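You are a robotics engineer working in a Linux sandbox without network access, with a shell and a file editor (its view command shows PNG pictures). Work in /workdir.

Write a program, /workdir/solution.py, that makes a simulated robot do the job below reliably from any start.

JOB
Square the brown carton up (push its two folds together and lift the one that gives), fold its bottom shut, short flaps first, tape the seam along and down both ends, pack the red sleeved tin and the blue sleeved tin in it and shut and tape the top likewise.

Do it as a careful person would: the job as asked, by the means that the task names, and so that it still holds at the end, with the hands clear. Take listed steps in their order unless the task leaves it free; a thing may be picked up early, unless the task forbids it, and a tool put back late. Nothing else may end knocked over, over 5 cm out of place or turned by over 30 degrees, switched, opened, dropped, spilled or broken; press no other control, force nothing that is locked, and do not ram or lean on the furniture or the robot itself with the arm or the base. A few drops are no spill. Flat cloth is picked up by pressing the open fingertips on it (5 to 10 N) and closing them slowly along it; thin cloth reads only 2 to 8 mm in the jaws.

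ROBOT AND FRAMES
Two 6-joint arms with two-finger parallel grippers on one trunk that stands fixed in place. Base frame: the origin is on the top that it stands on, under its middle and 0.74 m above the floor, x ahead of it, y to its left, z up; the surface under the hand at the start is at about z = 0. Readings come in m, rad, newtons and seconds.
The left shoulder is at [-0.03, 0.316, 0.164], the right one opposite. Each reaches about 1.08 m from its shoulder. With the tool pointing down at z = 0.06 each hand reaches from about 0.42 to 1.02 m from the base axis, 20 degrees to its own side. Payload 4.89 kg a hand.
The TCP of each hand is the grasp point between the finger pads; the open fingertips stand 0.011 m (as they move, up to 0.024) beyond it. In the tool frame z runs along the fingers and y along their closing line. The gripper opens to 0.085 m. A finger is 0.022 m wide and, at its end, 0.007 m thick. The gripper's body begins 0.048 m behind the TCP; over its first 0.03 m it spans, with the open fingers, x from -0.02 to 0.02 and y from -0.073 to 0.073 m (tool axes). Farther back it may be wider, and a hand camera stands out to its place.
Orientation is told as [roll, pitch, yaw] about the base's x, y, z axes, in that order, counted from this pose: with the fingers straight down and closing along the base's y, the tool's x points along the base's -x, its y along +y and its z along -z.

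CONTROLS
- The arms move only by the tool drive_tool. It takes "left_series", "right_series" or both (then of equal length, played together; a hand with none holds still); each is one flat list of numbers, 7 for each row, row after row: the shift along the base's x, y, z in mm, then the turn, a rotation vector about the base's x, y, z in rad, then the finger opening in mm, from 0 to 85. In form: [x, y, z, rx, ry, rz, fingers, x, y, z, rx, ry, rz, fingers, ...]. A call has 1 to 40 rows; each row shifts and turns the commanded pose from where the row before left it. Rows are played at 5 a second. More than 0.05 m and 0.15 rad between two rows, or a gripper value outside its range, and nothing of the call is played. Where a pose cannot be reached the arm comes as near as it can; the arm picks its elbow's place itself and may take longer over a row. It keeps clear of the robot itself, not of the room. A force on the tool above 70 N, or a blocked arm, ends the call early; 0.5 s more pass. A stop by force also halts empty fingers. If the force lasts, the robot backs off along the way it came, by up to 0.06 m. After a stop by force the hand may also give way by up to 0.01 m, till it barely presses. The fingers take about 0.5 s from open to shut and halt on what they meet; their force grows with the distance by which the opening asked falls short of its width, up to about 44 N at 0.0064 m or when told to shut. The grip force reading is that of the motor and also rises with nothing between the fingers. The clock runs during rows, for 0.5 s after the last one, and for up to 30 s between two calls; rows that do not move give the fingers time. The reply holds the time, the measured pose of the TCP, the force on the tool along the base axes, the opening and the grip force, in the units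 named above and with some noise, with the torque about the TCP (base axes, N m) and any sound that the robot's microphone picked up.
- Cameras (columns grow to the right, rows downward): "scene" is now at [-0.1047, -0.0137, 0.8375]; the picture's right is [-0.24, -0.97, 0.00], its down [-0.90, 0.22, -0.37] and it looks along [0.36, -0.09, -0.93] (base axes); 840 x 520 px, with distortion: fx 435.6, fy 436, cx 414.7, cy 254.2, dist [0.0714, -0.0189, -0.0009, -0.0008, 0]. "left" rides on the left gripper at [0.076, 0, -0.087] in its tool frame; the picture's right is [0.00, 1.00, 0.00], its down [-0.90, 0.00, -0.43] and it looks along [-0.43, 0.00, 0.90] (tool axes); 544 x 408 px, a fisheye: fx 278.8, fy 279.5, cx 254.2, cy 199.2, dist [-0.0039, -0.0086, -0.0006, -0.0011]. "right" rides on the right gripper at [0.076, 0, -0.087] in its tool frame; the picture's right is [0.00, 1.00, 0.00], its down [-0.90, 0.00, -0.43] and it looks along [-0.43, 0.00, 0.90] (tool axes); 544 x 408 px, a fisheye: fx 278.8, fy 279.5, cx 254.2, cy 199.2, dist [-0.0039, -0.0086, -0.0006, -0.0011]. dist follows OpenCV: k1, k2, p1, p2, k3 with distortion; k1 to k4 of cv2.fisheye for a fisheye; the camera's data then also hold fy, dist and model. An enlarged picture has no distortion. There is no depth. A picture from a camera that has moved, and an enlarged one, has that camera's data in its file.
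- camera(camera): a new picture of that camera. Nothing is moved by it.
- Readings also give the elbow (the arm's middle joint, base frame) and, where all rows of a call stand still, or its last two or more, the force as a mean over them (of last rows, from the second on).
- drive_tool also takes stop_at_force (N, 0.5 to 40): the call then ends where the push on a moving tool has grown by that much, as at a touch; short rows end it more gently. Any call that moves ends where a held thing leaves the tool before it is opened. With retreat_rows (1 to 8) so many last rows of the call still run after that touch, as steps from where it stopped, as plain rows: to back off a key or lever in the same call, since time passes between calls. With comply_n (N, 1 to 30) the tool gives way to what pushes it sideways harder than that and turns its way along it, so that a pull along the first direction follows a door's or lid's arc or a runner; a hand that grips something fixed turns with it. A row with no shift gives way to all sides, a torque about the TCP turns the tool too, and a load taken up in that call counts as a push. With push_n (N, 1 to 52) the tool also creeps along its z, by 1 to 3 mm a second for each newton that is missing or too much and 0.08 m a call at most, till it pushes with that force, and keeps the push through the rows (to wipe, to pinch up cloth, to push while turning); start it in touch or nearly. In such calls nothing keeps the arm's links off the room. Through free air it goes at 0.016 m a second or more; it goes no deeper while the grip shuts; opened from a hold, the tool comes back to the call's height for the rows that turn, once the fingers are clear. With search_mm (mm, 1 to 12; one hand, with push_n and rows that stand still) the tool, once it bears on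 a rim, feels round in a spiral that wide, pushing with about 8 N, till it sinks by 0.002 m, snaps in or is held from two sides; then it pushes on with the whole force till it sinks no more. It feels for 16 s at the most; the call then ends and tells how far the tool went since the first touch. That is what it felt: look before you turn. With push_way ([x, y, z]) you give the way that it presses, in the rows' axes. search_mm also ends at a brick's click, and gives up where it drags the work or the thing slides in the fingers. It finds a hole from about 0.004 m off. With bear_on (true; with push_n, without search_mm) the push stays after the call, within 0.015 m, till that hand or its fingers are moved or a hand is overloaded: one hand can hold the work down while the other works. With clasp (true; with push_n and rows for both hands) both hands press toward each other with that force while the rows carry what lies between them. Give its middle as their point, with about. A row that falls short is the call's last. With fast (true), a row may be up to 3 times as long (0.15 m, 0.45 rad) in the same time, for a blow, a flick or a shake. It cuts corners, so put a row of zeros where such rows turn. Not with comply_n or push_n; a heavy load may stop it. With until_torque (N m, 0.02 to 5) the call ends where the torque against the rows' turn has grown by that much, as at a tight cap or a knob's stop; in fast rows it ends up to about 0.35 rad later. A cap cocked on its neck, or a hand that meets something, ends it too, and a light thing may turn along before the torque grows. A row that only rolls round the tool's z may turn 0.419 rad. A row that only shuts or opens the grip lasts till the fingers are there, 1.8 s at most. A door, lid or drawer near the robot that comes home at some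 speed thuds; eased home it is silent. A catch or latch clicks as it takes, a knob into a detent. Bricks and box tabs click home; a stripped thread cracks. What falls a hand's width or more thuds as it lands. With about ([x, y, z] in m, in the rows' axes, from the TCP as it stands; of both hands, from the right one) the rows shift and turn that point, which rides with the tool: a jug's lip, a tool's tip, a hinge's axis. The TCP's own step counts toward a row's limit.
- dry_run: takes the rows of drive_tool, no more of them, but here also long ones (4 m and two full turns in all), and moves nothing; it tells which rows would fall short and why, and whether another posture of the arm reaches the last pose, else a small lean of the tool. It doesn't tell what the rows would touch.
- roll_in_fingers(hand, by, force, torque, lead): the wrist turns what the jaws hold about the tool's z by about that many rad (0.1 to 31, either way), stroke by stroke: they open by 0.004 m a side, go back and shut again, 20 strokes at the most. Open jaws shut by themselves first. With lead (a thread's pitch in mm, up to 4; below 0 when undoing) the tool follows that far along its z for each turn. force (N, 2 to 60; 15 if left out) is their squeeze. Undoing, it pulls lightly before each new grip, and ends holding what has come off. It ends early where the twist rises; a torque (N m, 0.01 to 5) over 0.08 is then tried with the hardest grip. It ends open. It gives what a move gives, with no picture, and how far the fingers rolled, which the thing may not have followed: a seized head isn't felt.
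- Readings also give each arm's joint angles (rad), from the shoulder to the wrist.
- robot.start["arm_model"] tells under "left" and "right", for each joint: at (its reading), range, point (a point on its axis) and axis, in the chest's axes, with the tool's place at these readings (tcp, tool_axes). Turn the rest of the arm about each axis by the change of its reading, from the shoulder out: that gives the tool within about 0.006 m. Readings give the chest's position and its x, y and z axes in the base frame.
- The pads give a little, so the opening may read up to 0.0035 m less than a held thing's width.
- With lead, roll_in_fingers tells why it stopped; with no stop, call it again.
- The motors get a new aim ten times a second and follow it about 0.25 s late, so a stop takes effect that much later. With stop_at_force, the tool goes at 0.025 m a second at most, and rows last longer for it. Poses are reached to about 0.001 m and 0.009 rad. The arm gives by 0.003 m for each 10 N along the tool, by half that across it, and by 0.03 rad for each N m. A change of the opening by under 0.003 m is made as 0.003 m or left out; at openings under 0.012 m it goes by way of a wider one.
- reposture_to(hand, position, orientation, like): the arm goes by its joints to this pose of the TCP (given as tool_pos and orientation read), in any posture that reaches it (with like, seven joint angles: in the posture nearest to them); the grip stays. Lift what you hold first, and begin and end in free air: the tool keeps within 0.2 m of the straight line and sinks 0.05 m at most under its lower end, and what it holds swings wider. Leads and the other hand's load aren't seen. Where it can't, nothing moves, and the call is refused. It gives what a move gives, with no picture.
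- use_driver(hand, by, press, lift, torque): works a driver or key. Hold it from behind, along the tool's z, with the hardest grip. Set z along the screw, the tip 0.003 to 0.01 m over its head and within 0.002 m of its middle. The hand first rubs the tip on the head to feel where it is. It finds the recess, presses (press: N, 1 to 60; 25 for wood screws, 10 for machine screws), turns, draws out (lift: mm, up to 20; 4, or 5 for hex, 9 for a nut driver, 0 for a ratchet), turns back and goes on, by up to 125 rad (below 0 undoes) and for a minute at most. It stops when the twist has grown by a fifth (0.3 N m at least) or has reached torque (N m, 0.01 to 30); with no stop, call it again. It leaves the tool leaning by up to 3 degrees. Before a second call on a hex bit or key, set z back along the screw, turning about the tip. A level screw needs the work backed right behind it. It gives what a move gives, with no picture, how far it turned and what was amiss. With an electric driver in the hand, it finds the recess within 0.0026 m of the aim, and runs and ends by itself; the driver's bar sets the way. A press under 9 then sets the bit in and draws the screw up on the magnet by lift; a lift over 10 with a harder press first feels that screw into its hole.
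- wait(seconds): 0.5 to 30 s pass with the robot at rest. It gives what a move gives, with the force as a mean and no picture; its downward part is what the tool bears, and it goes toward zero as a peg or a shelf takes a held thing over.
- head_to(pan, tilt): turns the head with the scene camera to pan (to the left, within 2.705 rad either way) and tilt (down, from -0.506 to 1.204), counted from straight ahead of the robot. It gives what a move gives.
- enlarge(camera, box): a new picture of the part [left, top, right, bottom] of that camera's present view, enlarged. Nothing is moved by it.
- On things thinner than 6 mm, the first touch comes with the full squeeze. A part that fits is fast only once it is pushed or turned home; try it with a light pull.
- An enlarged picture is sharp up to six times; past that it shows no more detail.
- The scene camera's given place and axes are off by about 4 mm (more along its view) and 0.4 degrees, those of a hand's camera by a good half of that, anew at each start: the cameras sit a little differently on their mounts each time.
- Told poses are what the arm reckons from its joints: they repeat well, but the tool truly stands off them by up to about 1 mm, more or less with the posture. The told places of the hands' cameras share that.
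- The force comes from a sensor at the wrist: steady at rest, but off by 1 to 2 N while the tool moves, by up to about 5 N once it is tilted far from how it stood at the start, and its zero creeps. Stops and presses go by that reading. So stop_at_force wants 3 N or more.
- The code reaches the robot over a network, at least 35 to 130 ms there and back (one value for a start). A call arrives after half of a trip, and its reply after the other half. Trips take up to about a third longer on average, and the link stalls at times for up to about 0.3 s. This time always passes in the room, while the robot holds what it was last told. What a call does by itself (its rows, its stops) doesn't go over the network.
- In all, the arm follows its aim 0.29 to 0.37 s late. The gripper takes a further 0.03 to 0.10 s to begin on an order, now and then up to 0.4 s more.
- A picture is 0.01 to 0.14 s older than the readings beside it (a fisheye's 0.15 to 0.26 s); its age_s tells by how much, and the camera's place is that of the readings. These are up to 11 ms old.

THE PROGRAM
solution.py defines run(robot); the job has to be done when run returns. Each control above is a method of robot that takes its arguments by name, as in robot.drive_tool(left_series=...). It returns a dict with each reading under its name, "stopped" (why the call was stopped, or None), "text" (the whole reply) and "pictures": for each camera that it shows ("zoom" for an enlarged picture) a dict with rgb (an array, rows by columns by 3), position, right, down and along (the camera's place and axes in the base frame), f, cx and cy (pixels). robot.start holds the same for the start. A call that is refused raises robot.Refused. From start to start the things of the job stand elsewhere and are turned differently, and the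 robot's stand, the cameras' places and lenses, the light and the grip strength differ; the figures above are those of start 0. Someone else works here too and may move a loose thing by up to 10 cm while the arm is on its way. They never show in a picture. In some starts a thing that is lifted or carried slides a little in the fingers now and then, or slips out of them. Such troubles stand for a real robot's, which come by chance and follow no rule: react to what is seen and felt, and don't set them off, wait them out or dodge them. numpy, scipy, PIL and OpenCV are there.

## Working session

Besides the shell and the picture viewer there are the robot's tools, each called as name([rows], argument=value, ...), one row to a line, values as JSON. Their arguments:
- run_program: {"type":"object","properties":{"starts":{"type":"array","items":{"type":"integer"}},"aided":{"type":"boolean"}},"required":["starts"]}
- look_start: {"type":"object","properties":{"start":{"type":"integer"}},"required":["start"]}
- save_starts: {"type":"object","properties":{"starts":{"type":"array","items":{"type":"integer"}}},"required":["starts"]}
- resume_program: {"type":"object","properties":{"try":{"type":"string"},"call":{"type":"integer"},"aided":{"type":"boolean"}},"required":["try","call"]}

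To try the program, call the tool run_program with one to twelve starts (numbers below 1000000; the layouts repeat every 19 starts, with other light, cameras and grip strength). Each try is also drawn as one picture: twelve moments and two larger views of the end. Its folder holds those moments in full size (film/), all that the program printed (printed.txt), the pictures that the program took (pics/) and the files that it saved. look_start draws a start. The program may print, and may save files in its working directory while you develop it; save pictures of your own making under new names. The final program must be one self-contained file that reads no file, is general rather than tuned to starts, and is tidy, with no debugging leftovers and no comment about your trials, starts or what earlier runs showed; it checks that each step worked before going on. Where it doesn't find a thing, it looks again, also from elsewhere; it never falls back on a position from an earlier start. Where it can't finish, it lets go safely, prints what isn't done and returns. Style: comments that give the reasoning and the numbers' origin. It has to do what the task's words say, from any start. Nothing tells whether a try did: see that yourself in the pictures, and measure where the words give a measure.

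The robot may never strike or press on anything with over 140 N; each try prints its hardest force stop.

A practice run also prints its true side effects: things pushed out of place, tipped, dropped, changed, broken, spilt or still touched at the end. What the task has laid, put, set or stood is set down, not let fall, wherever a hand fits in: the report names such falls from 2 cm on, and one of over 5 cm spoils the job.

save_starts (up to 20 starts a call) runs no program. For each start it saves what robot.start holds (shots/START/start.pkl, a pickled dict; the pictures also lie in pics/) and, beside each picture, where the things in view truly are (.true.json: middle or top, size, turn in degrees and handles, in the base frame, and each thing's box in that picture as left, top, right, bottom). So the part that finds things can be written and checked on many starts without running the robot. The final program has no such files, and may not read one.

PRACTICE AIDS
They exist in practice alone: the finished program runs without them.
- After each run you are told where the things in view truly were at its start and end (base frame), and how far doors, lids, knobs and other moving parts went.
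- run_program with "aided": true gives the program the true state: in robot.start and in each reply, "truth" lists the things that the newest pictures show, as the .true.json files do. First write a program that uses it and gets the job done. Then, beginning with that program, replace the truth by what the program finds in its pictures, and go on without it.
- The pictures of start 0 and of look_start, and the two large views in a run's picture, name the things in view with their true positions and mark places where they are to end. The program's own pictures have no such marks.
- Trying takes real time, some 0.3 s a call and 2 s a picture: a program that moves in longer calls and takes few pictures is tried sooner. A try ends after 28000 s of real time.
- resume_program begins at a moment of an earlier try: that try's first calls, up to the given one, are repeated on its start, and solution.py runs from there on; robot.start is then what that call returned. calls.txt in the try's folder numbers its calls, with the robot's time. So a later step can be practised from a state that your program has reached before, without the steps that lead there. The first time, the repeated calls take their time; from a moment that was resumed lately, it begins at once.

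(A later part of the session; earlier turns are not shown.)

```bash
cd /workdir; cat /tmp/x.py; echo ------; grep -nE '^(STEP|  )' runs/061_start70/log.txt | grep -vE 'roller|rooms' | head -20; tail -25 runs/061_start70/log.txt | cut -c1-220; tail -5 runs/061_start70/calls.txt | cut -c1-200
```

```text
def _tin(tag):
    t=SPY.truth.get('blue sleeved tin'); print(tag,np.round(SPY.cell.left.tool[:3,3]-t['centre'],3),'w%.1f'%(SPY.cell.left.width*1000),t['tilt'],end='; ')
def _pack(self,name,corner):
    cell,left=self.cell,self.left
    try:
        for up in ORDER:
            place=self.places[name]
            self.lift(left,name,self.pick(left,name,[raised(g,up) for g in PACKING_GRIPS]))
            cell.travel(left,self.plan.packing(self.box,corner).poses[0]); _tin(up)
            self.put(left,place)
    except Trouble as e: print(up,e); _tin('lost')
    raise SystemExit
Job.pack=_pack
ORDER=[0]*5+[0.012]*5
------
1:STEP 9 pack the blue tin real 0
6:  find blue tin (57 122 134.7) 0.51 true (55 122 135.0)
15:  !!TROUBLE ('a move was stopped (stopped in row 1 (left hand): the held thing left the tool; the commanded pose is now the measured one)',) _pack:2374 drive:515
STEP 9 pack the blue tin real 0
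  rooms [17]
366 begin:588/travel:582 t=965 |l p[55,122,123] F[0.1,0.0,0.5] M[0.02,0.03,0.01] w85.1
367 hand_picture:1165/wait:522 t=966 |l p[55,122,123] F[0.2,0.1,0.5] M[0.02,0.03,0.01] w85.1 |r p[290,-385,502] F[1.4,0.1,1.1] M[0.05,0.21,-0.07] w50.4
368 loose_thing:1212/hand_picture:1169 t=966 camera left
  find blue tin (57 122 134.7) 0.51 true (55 122 135.0)
369 _pack:2371/pick:1824 t=968 |l p[58,118,94] F[0.2,0.4,0.9] M[-0.02,0.05,0.02] w85.1
370 _pack:2371/pick:1825 t=971 |l p[64,112,44] F[0.2,0.7,0.8] M[-0.09,0.05,0.0] w85.1
371 pick:1826/grip:519 t=973 |l p[64,112,44] F[0.1,0.5,0.5] M[-0.04,0.01,-0.01] w57.2
372 _pack:2371/lift:1834 t=974 |l p[64,112,94] F[0.1,0.8,-0.6] M[-0.1,0.0,-0.01] w57.2
373 _pack:2374 t=975 |l p[64,112,114] F[0.0,0.5,-0.6] M[-0.07,0.0,0.0] w57.2
374 _pack:2374 t=976 |l p[64,112,133] F[-0.2,0.5,-0.8] M[-0.06,-0.04,0.0] w57.2
375 _pack:2374 t=977 |l p[64,112,154] F[-0.2,0.5,0.1] M[-0.07,-0.03,0.01] w46.4
376 _pack:2374 t=978 |l p[64,112,154] F[0.0,0.7,0.2] M[-0.09,0.01,-0.02] w2.9 STOP stopped in row 1 (left hand): the held thing left the tool; the commanded pose is now the 
  !!TROUBLE ('a move was stopped (stopped in row 1 (left hand): the held thing left the tool; the commanded pose is now the measured one)',) _pack:2374 drive:515
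377 _pack:2377 t=978 camera left
373 975.2 s drive_tool
374 976.2 s drive_tool
375 977.1 s drive_tool
376 977.5 s drive_tool
377 977.5 s camera
```

```bash
cd /workdir; sed -n 120,391p src/b_arm.py
```

```text
    def body(self, joints, opening, load):
        """The arm with its load as balls, and its room from its own parts, the post and its joints' ends."""
        tools, a, b = self.shape(joints, opening)
        own = segment_distance(a[..., PAIR_A, :], b[..., PAIR_A, :], a[..., PAIR_B, :], b[..., PAIR_B, :])
        own = (own - RADII[PAIR_A] - RADII[PAIR_B] - PAIR_GAP).min(-1)
        centres = np.concatenate([a[..., BALL_PART, :] * (1 - BALL_SHARE) + b[..., BALL_PART, :] * BALL_SHARE,
                                  apply(tools, load[:, :3])], -2)
        radii = np.concatenate([RADII[BALL_PART], load[:, 3]]) + 0 * centres[..., 0]
        post = segment_distance(centres[..., None, :], centres[..., None, :], POST_FROM, POST_TO) - POST_RADII
        limits = np.minimum(joints - JOINT_LOW, JOINT_HIGH - joints).min(-1) * 0.2   # 0.05 rad counts as 1 cm
        # The arm's own shape is known better than the room's, so a third of the room will do there.
        room = np.minimum(np.minimum(3 * own, limits), (post.min(-1) - radii).min(-1))
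        return np.concatenate([centres, radii[..., None]], -1), room

    def balls(self):
        return self.body(self.joints, self.width, self.load)[0]


def room_between(balls, others):
    """For each set of one arm's balls, its room from the other arm's. Balls beyond the arm's own are its load."""
    return ball_distance(*(part + np.pad(PADDING, (0, part.shape[-2] - len(PADDING)), "edge")[:, None] * [0, 0, 0, 1] for part in (balls, others)))


class Move:
    """One way to do something with one hand: the tool's poses, and whatever names that way."""

    def __init__(self, poses, way=None):
        self.poses, self.way = list(poses), way
        self.arm = self.opening = self.balls = self.room = None   # known once it has been rated
        self.moved = NO_LOAD   # the balls of a thing that it moves along


MAP_LOW, MAP_STEP, MAP_SHAPE = np.array([-0.2, -1.2]), 0.005, (190, 380)   # the table map's corner, cell, x by y
CLUTTER_HEIGHT = 0.035   # of trays and the like on the bench; moves keep more room over them where they can
LOOSE_HEIGHT = 0.06      # the tins and the gun are no taller
ENOUGH, PLENTY = 0.012, 0.02   # room with which to stop searching, and beyond which a move gets no better


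def map_value(table_map, points):
    cell = np.clip(np.rint((points[..., :2] - MAP_LOW) / MAP_STEP).astype(int), 0, np.array(MAP_SHAPE) - 1)
    return table_map[cell[..., 0], cell[..., 1]]


def map_of(balls):
    """Each map cell's distance from where these balls come low enough to meet a thing on the table; below 0 there."""
    taken = np.zeros(MAP_SHAPE, np.uint8)
    for x, y, z, radius in balls[balls[:, 2] - balls[:, 3] < LOOSE_HEIGHT]:
        across = max(0.012, np.sqrt(radius ** 2 - max(z - LOOSE_HEIGHT, 0) ** 2))
        cv2.circle(taken, np.rint(([x, y] - MAP_LOW) / MAP_STEP).astype(int)[::-1].tolist(), round(across / MAP_STEP), 1, -1)
    taken = cv2.morphologyEx(taken, cv2.MORPH_CLOSE, np.ones((7, 7)))   # the balls sample the moves with gaps
    return (distance_transform_edt(taken == 0) - distance_transform_edt(taken)) * MAP_STEP


class Cell:
    """Both arms in their room: chooses among moves, finds ways and drives."""

    def __init__(self, robot):
        self.robot = robot
        self.left, self.right = self.arms = Arm("left"), Arm("right")
        self.blocks = {"mounts": MOUNTS}      # by name, lists of (pose, half sizes) to keep clear of
        self.clutter = np.zeros(MAP_SHAPE)    # each map cell's distance from anything but bare table
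        self.heard = ""
        self.note(robot.start)
        for arm in self.arms:
            arm.aim = arm.tool

    def note(self, reply):
        for arm in self.arms:
            arm.read(reply)
        self.heard += str(reply.get("heard") or "")

    def other(self, arm):
        return self.right if arm is self.left else self.left

    def room_at(self, balls, skip=()):
        """Each ball's room from the clutter and from all blocks but those named."""
        centres = balls[..., :3]
        room = np.hypot(map_value(self.clutter, centres), np.maximum(centres[..., 2] - CLUTTER_HEIGHT, 0))
        for name, blocks in self.blocks.items():
            for block in () if name in skip else blocks:
                room = np.minimum(room, block_distance(centres, *block))
        return room - balls[..., 3]

    def arm_room(self, arm, joints, opening, load, work=None):
        """An arm's balls and least room at these joint angles; its gripper and load may touch `work`."""
        balls, own = arm.body(joints, opening, load)
        part = np.concatenate([BALL_PART, np.full(len(load), FINGERS)])
        room = self.room_at(balls, [work])
        room = np.where(part == FINGERS, room + 0.01, np.minimum(room, balls[..., 2] - balls[..., 3] + 0.01))
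        for block in self.blocks.get(work, ()):   # the work's place is known well, so less room will do
            near = block_distance(balls[..., :3], *block) - balls[..., 3] + 0.01
            room = np.where((part == LINKS) | (part == FINGERS), room, np.minimum(room, near))
        return balls, np.minimum(own, room[..., part > 0].min(-1))   # the base cannot give way

    def rate(self, arm, moves, opening, load=NO_LOAD, work=None, beside=None):
        """Note each move's least room and the arm's balls along it, and return the rooms.

        `beside` are the other arm's balls meanwhile; without them it counts as folded back.
        """
        if not moves:
            return np.zeros(0)
        joints, reached = arm.solve(np.array([move.poses for move in moves]))
        balls, room = self.arm_room(arm, joints, opening, load, work)
        smooth = np.abs(np.diff(joints, axis=1)).max((1, 2), initial=0) < 2.5   # no joint has to go round
        room = np.where(reached.all(1) & smooth, room.min(1), -1)
        beside = self.other(arm).body(FOLDED_BACK, OPEN, NO_LOAD)[0] if beside is None else beside
        if len(beside) and (room > 0).any():
            room[room > 0] = np.minimum(room[room > 0], room_between(balls[room > 0], beside))
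        for move, move.balls, move.room in zip(moves, balls, room):
            move.arm, move.opening = arm, opening
        return room

    @staticmethod
    def merit(room):
        """Room counts up to PLENTY; earlier moves in a list are liked a little better."""
        return np.where(room > 0, np.minimum(room, PLENTY) - np.linspace(0, 0.006, len(room)), -np.inf)

    def choose(self, arm, moves, opening, load=NO_LOAD, work=None, beside=None):
        """The roomiest of the moves."""
        room = self.rate(arm, moves, opening, load, work, beside)
        if not (room > 0).any():
            raise Trouble(f"the {arm.side} arm has no room to work on the {work}")
        return moves[self.merit(room).argmax()]

    def choose_arm(self, arms, moves, opening, work):
        """The roomiest of the moves, made by whichever of these arms has more room for it."""
        arm = max(arms, key=lambda arm: self.merit(self.rate(arm, moves, opening, work=work)).max(initial=-1))
        return self.choose(arm, moves, opening, work=work)

    def choose_pair(self, left_moves, left_opening, right_moves, right_opening, work):
        """The roomiest pair of moves for both hands at once."""
        left_merit = self.merit(self.rate(self.left, left_moves, left_opening, work=work, beside=NO_LOAD))
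        right_room = self.rate(self.right, right_moves, right_opening, work=work, beside=NO_LOAD)
        rights = [move for move in right_moves if move.room > 0]
        best, pair = -np.inf, None
        for k in np.argsort(-left_merit)[:12] if rights else ():
            room = np.minimum(right_room[right_room > 0], left_moves[k].room)
            room = np.minimum(room, room_between(np.array([move.balls for move in rights]), left_moves[k].balls))
            merit = self.merit(room) - 0.006 * k / len(left_moves)
            if merit.max() > best:
                best, pair, least = merit.max(), (left_moves[k], rights[merit.argmax()]), room[merit.argmax()]
        if pair is None:
            raise Trouble(f"the arms have no room to work on the {work} together")
        pair[0].room = pair[1].room = least
        return pair

    def drive(self, paths, step=0.045, swing=0.14, guard=None, settle=False):
        """Take hands through lists of poses in step, at most `step` m and `swing` rad a row.

        With `guard` (N) an unexpected touch ends the move. `settle` ends it with still rows, so
        that the force is read as a mean.
        """
        rows = {arm: [arm.aim] for arm in paths}
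        for k in range(max(map(len, paths.values()))):
            goals = {arm: path[min(k, len(path) - 1)] for arm, path in paths.items()}
            count = int(max((apart(rows[arm][-1], goal) / np.array([step, swing])).max()
                            for arm, goal in goals.items()) - 1e-6) + 1
            for arm, goal in goals.items():
                rows[arm] += [blend(rows[arm][-1], goal, (n + 1) / count) for n in range(count)]
        series = {}
        for arm, poses in rows.items():
            poses += poses[-1:] * 3 * settle
            series[arm] = np.array([[*(b[:3, 3] - a[:3, 3]) * 1000, *twist(a, b), arm.opening * 1000]
                                    for a, b in zip(poses, poses[1:])])
        for first in range(0, max(map(len, series.values())), 40):
            call = {f"{arm.side}_series": part[first:first + 40].ravel().tolist() for arm, part in series.items()}
            reply = self.robot.drive_tool(**call, **({"stop_at_force": guard} if guard else {}))
            self.note(reply)
            for arm, poses in rows.items():
                arm.aim = poses[min(first + 40, len(poses) - 1)]
                short, cut_off = apart(arm.aim, arm.tool)[0], f"{arm.side} hand out of reach" in reply["text"]
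                if reply["stopped"] or cut_off:
                    arm.aim = arm.tool   # after either, the controller goes on from where the tool is
                if short > (0.004 if cut_off else 0.02) and not reply["stopped"]:
                    raise Trouble(f"the {arm.side} arm fell short")
            if "left the tool" in str(reply["stopped"]) and not any(len(arm.load) for arm in paths):
                # Card that both fingers only pushed on can count as held; that is no reason to stop.
                row = first + int(re.search(r"row (\d+)", reply["stopped"])[1])
                return self.drive({arm: poses[row:] for arm, poses in rows.items()}, step, swing, guard, settle)
            if reply["stopped"]:
                raise Trouble(f"a move was stopped ({reply['stopped']})")

    def grip(self, arm, opening):
        arm.opening = opening
        self.drive({arm: [arm.aim]}, settle=True)

    def wait(self, seconds):
        self.note(self.robot.wait(seconds=seconds))

    def press(self, arm, direction, force, give, unloaded):
        """Creep until the tool pushes with `force` N; it yields by `give` m per N; `unloaded` reads as none."""
        for _ in range(8):
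            missing = force - (unloaded - arm.force) @ direction
            if abs(missing) < 0.3 + 0.11 * force:
                return
            self.drive({arm: [pose(direction * np.clip(missing * give, -0.006, 0.006)) @ arm.aim]}, 0.003, settle=True)
        raise Trouble(f"the {arm.side} hand found nothing to press on")

    def lower(self, arm, goal, guard):
        """Go down to a pose, or to a touch up to 15 mm short of it: what a hand holds may have slid."""
        try:
            self.drive({arm: [goal]}, 0.005, guard=guard)
        except Trouble:
            if apart(arm.tool, goal)[0] > 0.015:
                raise

    def withdraw(self):
        """Take the hands off whatever they are at: steep or loaded ones straight up, others back along themselves."""
        paths = {}
        for arm in self.arms:
            way = Z if len(arm.load) or arm.tool[2, 2] < -cos(20) else -arm.tool[:3, 2]
            moves = [Move([pose(way * distance) @ arm.aim]) for distance in (0, 0.04, 0.08, 0.14, 0.2)]
            paths[arm] = moves[np.minimum(self.rate(arm, moves, arm.width, arm.load, beside=NO_LOAD), PLENTY).argmax()].poses
        with suppress(Trouble):   # what counts is that the way on is found from wherever they get to
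            self.drive(paths, 0.015)

    def way_to(self, arm, goal, opening):
        """Tool poses that take an arm through free air to the joint angles `goal`."""
        other = self.other(arm).balls()

        def clearance(joints):
            balls, room = self.arm_room(arm, joints, max(opening, arm.width), arm.load)
            # A wrist over its own base would leave the first joint's angle open for the controller.
            reach = (UPPER_ARM * np.sin(joints[:, 1]) + FOREARM * np.sin(joints[:, 1] + joints[:, 2])
                     + WRIST * np.cos(joints[:, 1] + joints[:, 2] - joints[:, 3]))
            return np.min([room, room_between(balls, other), reach - 0.05], 0)

        if clearance(goal[None])[0] < -0.012:
            raise Trouble(f"the {arm.side} arm's goal is not free")
        corners = find_path(clearance, arm.joints, goal, np.full(6, 0.7), 0.018)
        poses = [arm.tool]
        for a, b in zip(corners, corners[1:]):
            fine = arm.shape(np.linspace(a, b, int(np.abs(b - a).max() / 0.01) + 2))[0]
            for this, following in zip(fine, fine[1:]):
                if (apart(poses[-1], following) > np.array([0.044, 0.135])).any():
                    poses.append(this)
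            poses += [fine[-1]] * 2   # a still row keeps the arm from cutting the corner
        return poses[1:]

    def travel(self, arm, goal, opening=None, staying=None):
        """Go through free air to a tool pose. The other arm makes way first, unless it is staying."""
        if staying is None:
            self.fold_back(self.other(arm))
        arm.opening = arm.opening if opening is None else opening
        poses = self.way_to(arm, arm.solve(goal)[0], arm.opening)
        # Counting the rows from where the tool is, rather than from its aim, cancels the arm's sag.
        arm.aim = arm.tool
        self.drive({arm: poses[:-1] + [goal]})
        arm.aim = arm.tool

    def begin(self, *moves, staying=None):
        """Bring the hands to the first poses of their moves."""
        for move in moves:
            self.travel(move.arm, move.poses[0], move.opening, staying)
            staying = move.arm

    def play(self, moves, first, last, *pace, **options):
        """Drive the poses from `first` up to `last` of one move, or of two together."""
        self.drive({move.arm: move.poses[first:last] for move in moves}, *pace, **options)

    def fold_back(self, *arms):
        """Take arms out of the way and out of the scene camera's view."""
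        for arm in sorted(arms, key=lambda arm: -arm.tool[2, 3]):
            if np.abs(arm.joints - FOLDED_BACK)[:5].max() > 0.1:
                # The hand is rolled so that its load hangs lowest, where the weight does not twist it in the fingers.
                goals = FOLDED_BACK + sweep(-2.8, 2.8, 0.2)[:, None] * np.eye(6)[5] if len(arm.load) else FOLDED_BACK[None]
                poses = self.way_to(arm, goals[apply(arm.shape(goals)[0], arm.load[:, :3])[..., 2].sum(-1).argmin()], arm.opening)
                arm.aim = arm.tool
                self.drive({arm: poses})
```

```bash
cd /workdir; sed -i "s/    if globals().get('STATE'):/    if globals().get('STATE') and robot.start['time']>0:/" dev/spy.py
cat > /tmp/x.py <<'EOF'
def AFTER(job):
    SPY.n=376
    job.held['left']=('blue tin',PACKING_GRIPS[0],job.places['blue tin']); job.left.load=load_of('blue tin',PACKING_GRIPS[0]); job.forget('blue tin')
    job.attempt(job.let_go)
EOF
python dev/build.py dev 060_start70 9 /tmp/x.py
```

```text
resume 060_start70 call 365
```

resume_program(try="061_start70", call=376, aided=true)

```text
start 70: the program crashed; ended at 1015 s after 34 calls; force stops 0; side effects: order tin blue is still touched; order tin blue was dropped, not set down; blue sleeved tin was let fall 12 cm into its place; picture: runs/066_start70/film.png
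truly, at the start (base frame, m): brown carton middle [0.281, -0.217, 0.002], turned -113.0 degrees; red sleeved tin middle [0.181, 0.02, 0.021], turned -172.0 degrees; brown carton inside top [0.24, -0.199, 0.079], turned -113.0 degrees; blue sleeved tin middle [0.428, 0.068, 0.021], turned 66.0 degrees; round pie tin middle [0.565, 0.055, 0.023], turned -90.0 degrees; leaflet middle [0.522, -0.263, 0.133], turned -98.0 degrees; round pie tin middle [0.57, 0.18, 0.023], turned -90.0 degrees; round pie tin middle [0.57, -0.65, 0.023], turned -90.0 degrees; end handle middle [0.375, 0.157, 0.009], turned -90.0 degrees; end handle middle [0.375, 0.232, 0.009], turned -90.0 degrees; thumb nut middle [0.274, 0.145, 0.018], turned -90.0 degrees; brown carton back top flap middle [0.305, -0.389, 0.011], turned to 0.0 degrees (shut 90.0, open 0.0)
truly, at the end (base frame, m): brown carton middle [0.232, 0.012, 0.053], turned 54.0 degrees; red sleeved tin middle [0.35, -0.035, 0.028], turned 144.0 degrees; brown carton inside top [0.294, -0.033, 0.008], turned 54.0 degrees; blue sleeved tin middle [0.056, 0.123, 0.022], turned 38.0 degrees; thumb nut middle [0.145, 0.145, 0.018], turned -90.0 degrees; thumb nut middle [0.188, 0.145, 0.018], turned -90.0 degrees; tack pin middle [0.188, 0.2, 0.025], turned -90.0 degrees; tack pin middle [0.145, 0.245, 0.025], turned -90.0 degrees; thumb nut middle [0.231, 0.145, 0.018], turned -90.0 degrees; tack pin middle [0.188, 0.245, 0.025], turned -90.0 degrees; tack pin middle [0.231, 0.2, 0.025], turned -90.0 degrees; brown carton front top flap middle [0.232, 0.012, 0.142], turned to -0.0 degrees (shut 90.0, open 0.0); tack pin middle [0.231, 0.245, 0.025], turned -90.0 degrees; thumb nut middle [0.274, 0.145, 0.018], turned -90.0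 degrees; tack pin middle [0.274, 0.2, 0.025], turned -90.0 degrees; brown carton front bottom flap middle [0.263, -0.011, 0.002], turned to 90.2 degrees (shut 90.0, open 0.0)
truly, parts that move: brown carton back top flap turns from 90 (shut) to 0 (open) degrees: 0 at the start, 0 to 0 on the way, 0 at the end; brown carton front top flap turns from 90 (shut) to 0 (open) degrees: -0 at the start, -0 to -0 on the way, -0 at the end; brown carton left top flap turns from 90 (shut) to 0 (open) degrees: -0 at the start, -0 to -0 on the way, -0 at the end; brown carton front bottom flap turns from 90 (shut) to 0 (open) degrees: 90.2 at the start, 90.2 to 90.2 on the way, 90.2 at the end
Letting go and looking again: a move was stopped (stopped in row 4 (left hand): the force on the tool changed by as much as was asked; the commanded pose now lies on the row's line, as far along as the tool got).
Letting go and looking again: a move was stopped (stopped in row 2 (left hand): the held thing left the tool; the commanded pose is now the measured one).
Letting go and looking again: a move was stopped (stopped in row 4 (left hand): the force on the tool changed by as much as was asked; the commanded pose now lies on the row's line, as far along as the tool got).
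Letting go and looking again: a move was stopped (stopped in row 4 (left hand): the force on the tool changed by as much as was asked; the commanded pose now lies on the row's line, as far along as the tool got).
Letting go and looking again: a move was stopped (stopped in row 3 (left hand): the force on the tool changed by as much as was asked; the commanded pose now lies on the row's line, as far along as the tool got).
Letting go and looking again: a move was stopped (stopped in row 3 (left hand): the force on the tool changed by as much as was asked; the commanded pose now lies on the row's line, as far along as the tool got).
Traceback (most recent call last):
  File "solution.py", line 2392, in run
    AFTER(job)
    ~~~~~^^^^^
  File "solution.py", line 2410, in AFTER
    job.attempt(job.let_go)
    ~~~~~~~~~~~^^^^^^^^^^^^
  File "solution.py", line 2269, in attempt
    raise Trouble("the mishaps do not end")
<run_path>.Trouble: the mishaps do not end
```

run_program(starts=[41], aided=true)

```text
start 41: the program ran to its end; ended at 986 s after 396 calls; force stops 0; side effects: none; picture: runs/067_start41/film.png
truly, at the start (base frame, m): brown carton middle [0.202, -0.074, 0.002], turned -111.0 degrees; red sleeved tin middle [0.172, 0.115, 0.021], turned 73.0 degrees; brown carton inside top [0.16, -0.058, 0.079], turned -111.0 degrees; blue sleeved tin middle [0.394, 0.057, 0.021], turned -152.0 degrees; leaflet middle [0.596, -0.189, 0.133], turned -88.0 degrees; round pie tin middle [0.615, 0.155, 0.023], turned -90.0 degrees; round pie tin middle [0.62, 0.28, 0.023], turned -90.0 degrees; end handle middle [0.425, 0.257, 0.009], turned -90.0 degrees; end handle middle [0.425, 0.332, 0.009], turned -90.0 degrees; thumb nut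 middle [0.324, 0.245, 0.018], turned -90.0 degrees; tack pin middle [0.324, 0.3, 0.025], turned -90.0 degrees; round pie tin middle [0.62, -0.55, 0.023], turned -90.0 degrees; red tape gun middle [0.3, -0.508, 0.029], turned -11.0 degrees; tack pin middle [0.324, 0.345, 0.025], turned -90.0 degrees; thumb nut middle [0.281, 0.245, 0.018], turned -90.0 degrees; brown carton back top flap middle [0.231, -0.246, 0.011], turned to 0.0 degrees (shut 90.0, open 0.0)
truly, at the end (base frame, m): brown carton middle [0.238, 0.052, 0.053], turned 45.0 degrees; red sleeved tin middle [0.336, 0.002, 0.028], turned 136.0 degrees; brown carton inside top [0.292, -0.002, 0.008], turned 45.0 degrees; blue sleeved tin middle [0.473, 0.117, 0.021], turned -137.0 degrees
truly, parts that move: brown carton back top flap turns from 90 (shut) to 0 (open) degrees: 0 at the start, 0 to 2 on the way, 0.7 at the end; brown carton left top flap turns from 90 (shut) to 0 (open) degrees: 0 at the start, 0 to 0.3 on the way, 0.2 at the end; brown carton front top flap turns from 90 (shut) to 0 (open) degrees: 0 at the start, -0.2 to 0.9 on the way, 0.8 at the end; brown carton left wall turns from 90 (shut) to 0 (open) degrees: 2 at the start, 2 to 135 on the way, 89.8 at the end; brown carton left bottom flap turns from 90 (shut) to 0 (open) degrees: 0 at the start, 0 to 117.5 on the way, 89.7 at the end; brown carton front bottom flap turns from 90 (shut) to 0 (open) degrees: 0 at the start, -0.6 to 90.3 on the way, 90 at the end; brown carton back wall turns from 90 (shut) to 0 (open) degrees: 178 at the start, 45 to 178 on the way, 90.2 at the end; brown carton back bottom flap turns from 90 (shut) to 0 (open) degrees: 0 at the start, -0.6 to 90.3 on the way, 90 at the end
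Letting go and looking again: a move was stopped (stopped in row 17 (left hand): the force on the tool changed by as much as was asked; the commanded pose now lies on the row's line, as far along as the tool got).
Letting go and looking again: a move was stopped (stopped in row 8 (left hand): the force on the tool changed by as much as was asked; the commanded pose now lies on the row's line, as far along as the tool got).
Letting go and looking again: a move was stopped (stopped in row 8 (left hand): the force on the tool changed by as much as was asked; the commanded pose now lies on the row's line, as far along as the tool got).
Letting go and looking again: a move was stopped (stopped in row 8 (left hand): the force on the tool changed by as much as was asked; the commanded pose now lies on the row's line, as far along as the tool got).
Letting go and looking again: a move was stopped (stopped in row 8 (left hand): the force on the tool changed by as much as was asked; the commanded pose now lies on the row's line, as far along as the tool got).
Letting go and looking again: a move was stopped (stopped in row 8 (left hand): the force on the tool changed by as much as was asked; the commanded pose now lies on the row's line, as far along as the tool got).
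Letting go and looking again: a move was stopped (stopped in row 8 (left hand): the force on the tool changed by as much as was asked; the commanded pose now lies on the row's line, as far along as the tool got).
GAVE UP in 9 pack the blue tin : it did not work in 6 tries [('accomplish', 2256)]
steps 7@214 8@238 9@263 real 867
```

```bash
cd /workdir; ls -la --time-style=full-iso runs/066* runs/067* | grep -E 'state|runs' | cut -c30-
```

```text
84840 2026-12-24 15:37:13.859716948 +0000 state00.pkl
21480 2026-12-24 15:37:26.231402647 +0000 state01.pkl
14669 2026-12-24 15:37:52.249038684 +0000 state02.pkl
15179 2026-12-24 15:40:43.614017729 +0000 state03.pkl
15687 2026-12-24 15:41:13.090585380 +0000 state04.pkl
15849 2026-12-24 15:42:44.683702091 +0000 state05.pkl
15551 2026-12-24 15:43:58.056466824 +0000 state06.pkl
17813 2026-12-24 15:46:29.193411256 +0000 state07.pkl
15347 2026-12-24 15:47:17.729655934 +0000 state08.pkl
14992 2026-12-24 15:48:01.576616283 +0000 state09.pkl
```

```bash
cd /workdir; cut -c1-230 runs/066_start70/log.txt | head -60
```

```text
377 open:1863/grip:524 t=980 |r p[290,-385,502] F[1.3,0.1,0.9] M[0.03,0.19,-0.06] w66.4
378 check_in_place:1808/glance:1141 t=980 camera scene
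  find_box (292 -33 54.5) up1 [-3, 0, 3, 0] a90 err(-2 -0 0.5) 0.72
379 let_go:1829/withdraw:554 t=982 |l p[64,112,174] F[0.2,0.5,0.2] M[-0.05,0.03,-0.02] w57.2 |r p[290,-385,502] F[1.5,0.3,1.0] M[0.01,0.21,-0.09] w66.4 H:thud
380 put:1874/travel:587 t=983 |l p[64,112,82] F[0.0,0.4,0.8] M[-0.03,0.02,0.02] w57.2
381 let_go:1834/put:1875 t=985 |l p[64,110,61] F[-4.4,1.1,12.3] M[-0.24,0.45,-0.08] w58.3
382 put:1876/lower:541 t=986 |l p[65,110,51] F[-0.2,-0.9,3.5] M[-0.04,0.11,0.01] w58.7 STOP stopped in row 4 (left hand): the force on the tool changed by as much as was asked; the c
  !!TROUBLE ("a move was stopped (stopped in row 4 (left hand): the force on the tool changed by as much as was asked; the commanded pose now lies on the row's line, as far along as the tool got)",) AFTER:2410 let_go:1834 put:1876
383 open:1863/grip:524 t=988 |r p[290,-385,502] F[1.6,0.9,0.8] M[-0.06,0.2,-0.11] w82.5
384 check_in_place:1808/glance:1141 t=988 camera scene
  find_box (292 -33 54.4) up1 [-3, 0, 3, 0] a90 err(-2 -0 0.4) 0.73
385 let_go:1829/withdraw:554 t=989 |l p[65,111,52] F[0.0,0.0,1.9] M[-0.04,0.08,0.0] w58.1 |r p[290,-385,502] F[1.5,0.8,1.1] M[-0.02,0.21,-0.1] w82.5
386 put:1874/travel:587 t=990 |l p[64,113,81] F[0.1,0.1,0.2] M[0.0,0.02,0.0] w57.2 STOP stopped in row 2 (left hand): the held thing left the tool; the commanded pose is now the 
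  !!TROUBLE ('a move was stopped (stopped in row 2 (left hand): the held thing left the tool; the commanded pose is now the measured one)',) AFTER:2410 let_go:1834 put:1874 travel:587 drive:520
387 open:1863/grip:524 t=992 |r p[290,-385,502] F[1.4,0.6,1.4] M[0.0,0.22,-0.09] w85.1
388 check_in_place:1808/glance:1141 t=992 camera scene
  find_box (294 -35 53.6) up1 [-3, 0, 3, 0] a90 err(0 -2 -0.4) 0.71
389 let_go:1829/withdraw:554 t=993 |l p[64,112,81] F[0.0,0.3,0.1] M[-0.02,0.01,-0.01] w57.2 |r p[290,-385,502] F[1.5,0.7,1.2] M[-0.01,0.21,-0.1] w85.1
390 put:1874/travel:587 t=994 |l p[64,113,82] F[0.2,0.3,0.2] M[-0.03,0.03,-0.01] w57.2
391 let_go:1834/put:1875 t=995 |l p[65,112,62] F[0.9,2.8,15.4] M[0.43,-0.24,0.1] w58.7
392 put:1876/lower:541 t=996 |l p[66,111,60] F[-0.4,0.4,1.1] M[-0.04,0.04,-0.01] w58.7 STOP stopped in row 4 (left hand): the force on the tool changed by as much as was asked; the c
  !!TROUBLE ("a move was stopped (stopped in row 4 (left hand): the force on the tool changed by as much as was asked; the commanded pose now lies on the row's line, as far along as the tool got)",) AFTER:2410 let_go:1834 put:1876
393 open:1863/grip:524 t=998 |r p[290,-385,502] F[1.8,0.6,1.2] M[0.01,0.25,-0.11] w85.1
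394 check_in_place:1808/glance:1141 t=998 camera scene
  find_box (294 -35 53.6) up1 [-3, 0, 3, 0] a90 err(-0 -2 -0.4) 0.72
395 let_go:1829/withdraw:554 t=999 |l p[65,111,61] F[0.9,-0.6,3.7] M[-0.04,0.0,-0.04] w58.3 |r p[290,-385,502] F[1.9,0.4,1.3] M[0.03,0.27,-0.11] w85.1
396 put:1874/travel:587 t=1000 |l p[64,113,81] F[0.1,0.1,-0.2] M[0.0,0.0,0.0] w57.6
397 let_go:1834/put:1875 t=1002 |l p[65,111,62] F[0.8,3.6,16.3] M[0.45,-0.27,0.08] w59.2
398 put:1876/lower:541 t=1003 |l p[66,111,61] F[0.8,-0.6,3.8] M[0.0,-0.12,-0.04] w57.6 STOP stopped in row 4 (left hand): the force on the tool changed by as much as was asked; the c
  !!TROUBLE ("a move was stopped (stopped in row 4 (left hand): the force on the tool changed by as much as was asked; the commanded pose now lies on the row's line, as far along as the tool got)",) AFTER:2410 let_go:1834 put:1876
399 open:1863/grip:524 t=1004 |r p[290,-385,502] F[1.6,0.6,1.7] M[0.03,0.26,-0.11] w85.1
400 check_in_place:1808/glance:1141 t=1004 camera scene
  find_box (294 -35 53.8) up1 [-3, 0, 3, 0] a90 err(0 -2 -0.2) 0.71
401 let_go:1829/withdraw:554 t=1006 |l p[65,111,62] F[0.9,0.2,4.0] M[0.02,-0.07,-0.05] w57.6 |r p[290,-385,502] F[1.5,0.5,1.7] M[0.04,0.25,-0.11] w85.1
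402 put:1874/travel:587 t=1007 |l p[63,112,80] F[0.2,0.4,-0.5] M[-0.06,0.03,-0.02] w57.2
403 let_go:1834/put:1875 t=1008 |l p[65,112,62] F[0.2,2.5,12.4] M[0.32,-0.18,0.08] w58.3
404 put:1876/lower:541 t=1009 |l p[65,112,61] F[-0.3,2.4,7.3] M[0.12,-0.07,0.0] w58.3 STOP stopped in row 3 (left hand): the force on the tool changed by as much as was asked; the c
  !!TROUBLE ("a move was stopped (stopped in row 3 (left hand): the force on the tool changed by as much as was asked; the commanded pose now lies on the row's line, as far along as the tool got)",) AFTER:2410 let_go:1834 put:1876
405 open:1863/grip:524 t=1011 |r p[290,-385,502] F[1.7,0.3,1.8] M[0.07,0.28,-0.1] w85.1
406 check_in_place:1808/glance:1141 t=1011 camera scene
  find_box (292 -33 54.5) up1 [-3, 0, 3, 0] a90 err(-2 -0 0.5) 0.72
407 let_go:1829/withdraw:554 t=1012 |l p[65,112,62] F[0.2,2.4,8.1] M[0.15,-0.02,0.02] w58.3 |r p[290,-385,502] F[1.6,0.3,1.5] M[0.05,0.25,-0.09] w85.1
408 put:1874/travel:587 t=1013 |l p[64,112,80] F[0.1,0.8,-0.1] M[-0.1,0.0,-0.02] w57.6
409 let_go:1834/put:1875 t=1014 |l p[65,112,61] F[0.0,4.5,14.5] M[0.43,-0.23,0.11] w59.2
410 put:1876/lower:541 t=1015 |l p[65,111,62] F[0.3,-1.3,5.9] M[-0.04,-0.09,-0.06] w57.6 STOP stopped in row 3 (left hand): the force on the tool changed by as much as was asked; the c
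  !!TROUBLE ("a move was stopped (stopped in row 3 (left hand): the force on the tool changed by as much as was asked; the commanded pose now lies on the row's line, as far along as the tool got)",) AFTER:2410 let_go:1834 put:1876
  !!TROUBLE ('the mishaps do not end',) AFTER:2410
```

```bash
cd /workdir; awk '/^STEP 8/,0' runs/067_start41/log.txt | cut -c1-230 | head -90
```

```text
STEP 8 pack the red tin real 604
  rooms [33]
239 begin:593/travel:587 t=636 |l p[136,124,111] F[-0.2,0.1,1.2] M[-0.01,-0.03,0.01] w85.3
240 hand_picture:1171/wait:527 t=637 |l p[136,124,111] F[0.1,0.2,1.2] M[-0.01,0.01,0.01] w85.3 |r p[290,-385,503] F[1.8,-0.1,-0.5] M[0.0,0.11,-0.12] w60.5
241 loose_thing:1219/hand_picture:1175 t=637 camera left
242 pack:2207/pick:1848 t=638 |l p[131,124,81] F[-0.6,-0.1,1.9] M[0.02,-0.13,0.01] w85.3
243 pack:2207/pick:1849 t=641 |l p[122,125,32] F[-0.8,-0.1,1.6] M[0.02,-0.14,0.01] w85.3
244 pick:1850/grip:524 t=643 |l p[122,125,32] F[-1.6,1.2,5.1] M[-0.07,-0.15,0.02] w56.7
245 pack:2207/lift:1858 t=644 |l p[122,125,81] F[-1.1,0.6,-0.5] M[-0.08,-0.12,0.0] w56.7
246 pack:2208/travel:587 t=653 |l p[315,20,239] F[-0.5,-0.8,0.9] M[0.12,-0.05,0.01] w56.7
247 check_in_place:1808/glance:1141 t=653 camera scene
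  find_box (291 -3 46.0) up1 [-3, 0, 0, 0] a90 err(-1 0 1.0) 0.63
248 pack:2210 t=662 |l p[336,21,104] F[-0.3,-1.0,0.8] M[0.15,0.0,0.03] w56.7
249 pack:2211/lower:541 t=665 |l p[336,21,45] F[0.1,-0.5,1.3] M[0.07,0.07,0.03] w56.7
250 open:1863/grip:524 t=667 |l p[336,21,45] F[0.2,-0.6,2.1] M[0.07,0.1,0.04] w65.1
251 pack:2213 t=668 |l p[336,21,104] F[0.2,-0.7,1.4] M[0.11,0.07,0.03] w65.1
252 pack:2215/grip:524 t=670 |l p[336,21,104] F[0.1,-0.9,1.4] M[0.13,0.06,0.04] w0.0
253 pack:2216 t=675 |l p[303,32,70] F[-0.3,-0.1,3.4] M[-0.11,-0.03,0.0] w0.0 STOP stopped in row 17 (left hand): the force on the tool changed by as much as was asked; the 
  !!TROUBLE ("a move was stopped (stopped in row 17 (left hand): the force on the tool changed by as much as was asked; the commanded pose now lies on the row's line, as far along as the tool got)",) pack:2216 drive:520
254 open:1863/grip:524 t=677 |l p[303,32,71] F[-1.4,0.9,6.6] M[-0.09,-0.1,-0.01] w15.1
255 open:1863/grip:524 t=679 |r p[290,-385,503] F[1.9,0.1,-0.5] M[-0.02,0.12,-0.14] w76.4
256 check_in_place:1808/glance:1141 t=679 camera scene
  find_box (291 -3 46.2) up1 [-3, 0, 0, 0] a90 err(-1 0 1.2) 0.58
257 let_go:1829/withdraw:554 t=684 |l p[303,32,210] F[-0.4,0.0,1.2] M[-0.02,-0.07,-0.02] w16.0 |r p[290,-385,503] F[2.0,0.2,-0.4] M[-0.02,0.15,-0.15] w76.4
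258 look_around:1776/travel:587 t=685 |l p[315,20,239] F[-0.6,-0.3,0.9] M[0.03,-0.08,-0.01] w85.3
259 hand_picture:1171/wait:527 t=686 |l p[315,20,239] F[-0.5,-0.2,1.0] M[0.03,-0.07,-0.01] w85.3 |r p[290,-385,503] F[2.0,0.2,-0.7] M[-0.05,0.12,-0.15] w76.4
260 tins_in:1251/hand_picture:1175 t=686 camera left
  TINS IN {'red tin'} [('red ', [0.334, 0.002, 0.028], 136.0), ('blue', [0.466, 0.123, 0.021], -135.0)]
261 clear_view:1131/fold_back:608 t=690 |l p[290,385,502] F[0.3,-0.6,1.7] M[0.0,0.07,0.06] w85.3
262 look:1145/glance:1141 t=690 camera scene
  find_box (293 -3 45.8) up1 [-3, 0, 0, 0] a90 err(1 -0 0.8) 0.78
263 box:1242/close_up:1168 t=690 enlarge scene
  BOX (291 -4 45.6) up1 [-3, 0, 0, 0] a90 err(-1 -1 0.6) 
STEP 9 pack the blue tin real 648
  rooms [35]
264 begin:593/travel:587 t=695 |l p[466,122,111] F[-0.1,-0.4,1.8] M[0.07,0.02,0.02] w85.3
265 hand_picture:1171/wait:527 t=696 |l p[466,122,111] F[-0.1,-0.3,1.9] M[0.08,0.02,0.01] w85.3 |r p[290,-386,503] F[2.1,-0.1,-0.7] M[-0.01,0.14,-0.14] w76.4
266 loose_thing:1219/hand_picture:1175 t=696 camera left
  find blue tin (465 122 134.9) 0.52 true (466 123 -45.0)
267 pack:2207/pick:1848 t=697 |l p[469,118,81] F[-0.1,-1.2,2.3] M[0.19,0.02,0.04] w85.3
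268 pack:2207/pick:1849 t=700 |l p[476,112,32] F[-0.4,-0.8,1.9] M[0.12,-0.02,0.03] w85.3
269 pick:1850/grip:524 t=702 |l p[476,112,32] F[-0.5,-1.3,1.6] M[0.18,-0.05,0.04] w56.7
270 pack:2207/lift:1858 t=703 |l p[476,112,82] F[-0.3,-0.6,0.9] M[0.09,-0.01,0.02] w56.7
271 pack:2208/travel:587 t=708 |l p[267,-29,239] F[0.3,0.1,0.5] M[-0.01,0.04,-0.01] w56.7
272 check_in_place:1808/glance:1141 t=708 camera scene
  find_box (292 -4 45.5) up1 [-3, 0, 0, 0] a90 err(-0 -1 0.5) 0.65
273 pack:2210 t=715 |l p[245,-30,104] F[-0.3,-0.6,0.5] M[0.06,-0.06,-0.02] w56.7
274 pack:2211/lower:541 t=717 |l p[246,-30,76] F[-0.4,-0.2,1.0] M[0.03,-0.09,0.01] w56.7 STOP stopped in row 8 (left hand): the force on the tool changed by as much as was asked; the c
  !!TROUBLE ("a move was stopped (stopped in row 8 (left hand): the force on the tool changed by as much as was asked; the commanded pose now lies on the row's line, as far along as the tool got)",) pack:2211 lower:541 drive:520
275 open:1863/grip:524 t=719 |r p[290,-385,503] F[2.0,-0.2,-0.6] M[0.0,0.13,-0.13] w85.3
276 check_in_place:1808/glance:1141 t=719 camera scene
  find_box (291 -2 45.6) up1 [-3, 0, 0, 0] a90 err(-1 1 0.6) 0.47
277 let_go:1829/withdraw:554 t=725 |l p[246,-30,277] F[-0.5,0.2,0.7] M[-0.04,-0.08,0.01] w56.7 |r p[290,-385,503] F[2.2,0.0,-0.5] M[-0.01,0.15,-0.15] w85.3
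278 put:1874/travel:587 t=729 |l p[476,112,82] F[-0.2,-1.1,1.1] M[0.16,0.0,0.05] w56.7
279 let_go:1834/put:1875 t=730 |l p[475,112,58] F[-0.4,-0.6,1.2] M[0.08,-0.02,0.03] w56.7
280 put:1876/lower:541 t=732 |l p[477,112,35] F[-2.1,0.7,9.0] M[-0.01,0.02,-0.02] w56.7
281 open:1863/grip:524 t=734 |l p[477,112,35] F[-0.4,-1.2,2.2] M[0.19,0.0,0.04] w73.3
282 put:1877/leave:1869 t=736 |l p[466,122,111] F[-0.9,-1.3,1.1] M[0.18,-0.11,0.04] w73.3
283 clear_view:1131/fold_back:608 t=739 |l p[291,384,502] F[0.5,-0.4,1.5] M[-0.01,0.09,0.07] w73.3
284 look:1145/glance:1141 t=739 camera scene
  find_box (292 -4 43.8) up1 [-3, 0, 0, 0] a90 err(-0 -1 -1.2) 0.77
285 box:1242/close_up:1168 t=739 enlarge scene
  BOX (291 -4 45.6) up1 [-3, 0, 0, 0] a90 err(-1 -1 0.6) 
  rooms [34]
286 begin:593/travel:587 t=744 |l p[467,120,111] F[-0.1,-0.4,2.3] M[0.09,0.04,0.02] w85.3
287 hand_picture:1171/wait:527 t=745 |l p[467,120,111] F[0.3,-0.4,2.5] M[0.09,0.08,0.01] w85.3 |r p[290,-386,503] F[2.2,0.0,-0.6] M[-0.02,0.15,-0.15] w85.3
288 loose_thing:1219/hand_picture:1175 t=745 camera left
  find blue tin (467 120 134.5) 0.52 true (467 121 -45.0)
289 pack:2207/pick:1848 t=746 |l p[472,115,81] F[-0.1,-0.8,1.8] M[0.13,0.02,0.02] w85.3
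290 pack:2207/pick:1849 t=749 |l p[478,109,32] F[-0.5,-0.6,2.1] M[0.11,-0.03,0.03] w85.3
291 pick:1850/grip:524 t=751 |l p[478,109,33] F[-0.4,-0.5,5.7] M[0.18,0.05,0.05] w57.1
292 pack:2207/lift:1858 t=752 |l p[478,109,82] F[0.1,-0.7,0.8] M[0.09,0.05,0.01] w57.1
293 pack:2208/travel:587 t=757 |l p[266,-29,238] F[0.3,-0.4,1.4] M[0.08,0.02,-0.01] w57.1
294 check_in_place:1808/glance:1141 t=757 camera scene
  find_box (292 -4 45.4) up1 [-3, 0, 0, 0] a90 err(-0 -1 0.4) 0.65
295 pack:2210 t=764 |l p[246,-29,104] F[0.1,-0.1,0.5] M[0.0,-0.01,0.0] w57.1
296 pack:2211/lower:541 t=766 |l p[245,-31,77] F[-0.1,-0.1,0.4] M[-0.01,-0.03,-0.01] w57.1 STOP stopped in row 8 (left hand): the force on the tool changed by as much as was asked; the c
  !!TROUBLE ("a move was stopped (stopped in row 8 (left hand): the force on the tool changed by as much as was asked; the commanded pose now lies on the row's line, as far along as the tool got)",) pack:2211 lower:541 drive:520
297 open:1863/grip:524 t=768 |r p[290,-385,503] F[2.4,0.1,-0.7] M[-0.03,0.18,-0.17] w85.3
298 check_in_place:1808/glance:1141 t=768 camera scene
  find_box (291 -1 46.0) up1 [-3, 0, 0, 0] a90 err(-1 2 1.0) 0.47
299 let_go:1829/withdraw:554 t=774 |l p[245,-29,277] F[-0.4,0.2,0.7] M[-0.04,-0.09,0.01] w57.1 |r p[290,-385,503] F[2.4,0.2,-0.6] M[-0.03,0.18,-0.17] w85.3
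300 put:1874/travel:587 t=778 |l p[478,109,82] F[-0.2,-1.1,0.8] M[0.15,-0.01,0.04] w57.1
301 let_go:1834/put:1875 t=779 |l p[478,109,56] F[-0.2,-0.8,1.5] M[0.12,-0.01,0.04] w57.1
302 put:1876/lower:541 t=781 |l p[478,109,35] F[-2.0,1.2,8.6] M[-0.07,0.01,-0.03] w56.7
303 open:1863/grip:524 t=783 |l p[478,109,35] F[-0.2,-1.0,1.8] M[0.15,0.01,0.03] w73.3
304 put:1877/leave:1869 t=785 |l p[468,119,110] F[0.1,-1.1,1.5] M[0.15,0.04,0.01] w73.3
305 clear_view:1131/fold_back:608 t=788 |l p[290,385,503] F[0.8,-0.4,1.5] M[-0.01,0.14,0.08] w72.9
306 look:1145/glance:1141 t=788 camera scene
  find_box (292 -3 46.1) up1 [-3, 0, 0, 0] a90 err(-0 -0 1.1) 0.78
```

```bash
cd /workdir; ls runs/067_start41/pics | tail -30 | head -12; ls runs/067_start41/film; sed -n 1,60p dev/see.py
```

```text
373_scene.json
373_scene.png
377_scene.json
377_scene.png
385_scene.json
385_scene.png
386_zoom.json
386_zoom.png
389_left.json
389_left.png
395_scene.json
395_scene.png
00_0s.png
01_87s.png
02_145s.png
03_246s.png
04_403s.png
05_541s.png
06_690s.png
07_788s.png
08_866s.png
09_915s.png
10_964s.png
11_986s.png
# helpers for perception tests
import sys,glob,json,time,re,pickle
sys.path.insert(0,'/workdir/dev')
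import numpy as np, cv2, xlib, lay
src=''.join(open('/workdir/src/'+f).read() for f in('a_geo.py','b_arm.py','c_things.py','d_see.py','e_job.py'))
S=type(sys)('S'); open('/tmp/SRC.py','w').write(src); exec(compile(src,'/tmp/SRC.py','exec'),S.__dict__)
np.set_printoptions(precision=3,suppress=True,linewidth=200)
def truth(r):
    T={}
    for l in open(r+'/truth.jsonl'):
        for t in json.loads(l)['truth']: T[t['name']]=t
    return T
def hiding(ql=None,qr=None):
    b=[S.Arm(h).body(np.array(q) if q is not None else S.FOLDED_BACK,0.085,S.NO_LOAD)[0] for h,q in(('left',ql),('right',qr))]
    return S.robot_balls(b)
def overlay(pic,rgb,outline,frame,col=(0,255,0)):
    for look,(pts,out) in outline.groups:
        for u in pic.project(S.apply(frame,pts.reshape(-1,3))): cv2.circle(rgb,(int(round(u[0]*4)),int(round(u[1]*4))),3,col,-1,cv2.LINE_AA,2)
def shots(r):
    """(log entry, picture data) for each picture of a dev run"""
    L=[json.loads(l) for l in open(r+'/truth.jsonl')]; F=[f for f in sorted(glob.glob(r+'/pics/*.png')) if '/000_' not in f]
    F=F[-len(L):]; return [(l,xlib.loadpic(f),f) for l,f in zip(L,F)]
class FakeCell:
    def __init__(s,l,D):
        s.arms=s.left,s.right=S.Arm('left'),S.Arm('right')
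        for a,q,w in zip(s.arms,l['q'],l['w']): a.joints=np.array(q); a.width=w; a.tool=a.shape(a.joints)[0]
        s.robot=s; s.D=D
    def camera(s,camera): return {'pictures':{camera:s.D}}
    def wait(s,t): pass
    def other(s,a): return s.right if a is s.left else s.left
def picture_of(l,D):
    c=FakeCell(l,D); e=S.Eyes(c); e.mount=np.array(l['corr'])
    return e.scene_picture(D) if l['cam'] in('scene','zoom') else e.hand_picture(getattr(c,l['cam']))
def mm(f): p=S.table_place(f); return '(%.0f %.0f %.1f)'%(p[0]*1000,p[1]*1000,p[2])
def true_place(l,name):
    n,d={'carton':('brown carton',0),'gun':('red tape gun',0),'red tin':('red sleeved tin',90),'blue tin':('blue sleeved tin',90)}[name]
    return next((S.on_table(*t['centre'][:2],t['yaw']+d) for t in l['truth'] or () if t['name']==n),None)
def sheet(ims,cols,W,path='/workdir/v/a.png'):
    ims=[cv2.resize(i,(W,int(W*i.shape[0]/i.shape[1])),interpolation=cv2.INTER_AREA) for i in ims]; H=max(i.shape[0] for i in ims)
    ims=[cv2.copyMakeBorder(i,0,H-i.shape[0],0,0,0) for i in ims]; ims+=[ims[0]*0]*(-len(ims)%cols)
    cv2.imwrite(path,np.vstack([np.hstack(ims[i:i+cols]) for i in range(0,len(ims),cols)])[...,::-1])
def box_of(v): return S.Box(np.array(v[0]),tuple(v[1]),tuple(v[2]),v[3])
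def masked(p,D):
    rgb=D['rgb'].copy(); m=p.image[...,3]<0.5; rgb[m]=(rgb[m]*0.6+np.array([0,0,90])).astype('u1'); return rgb
```

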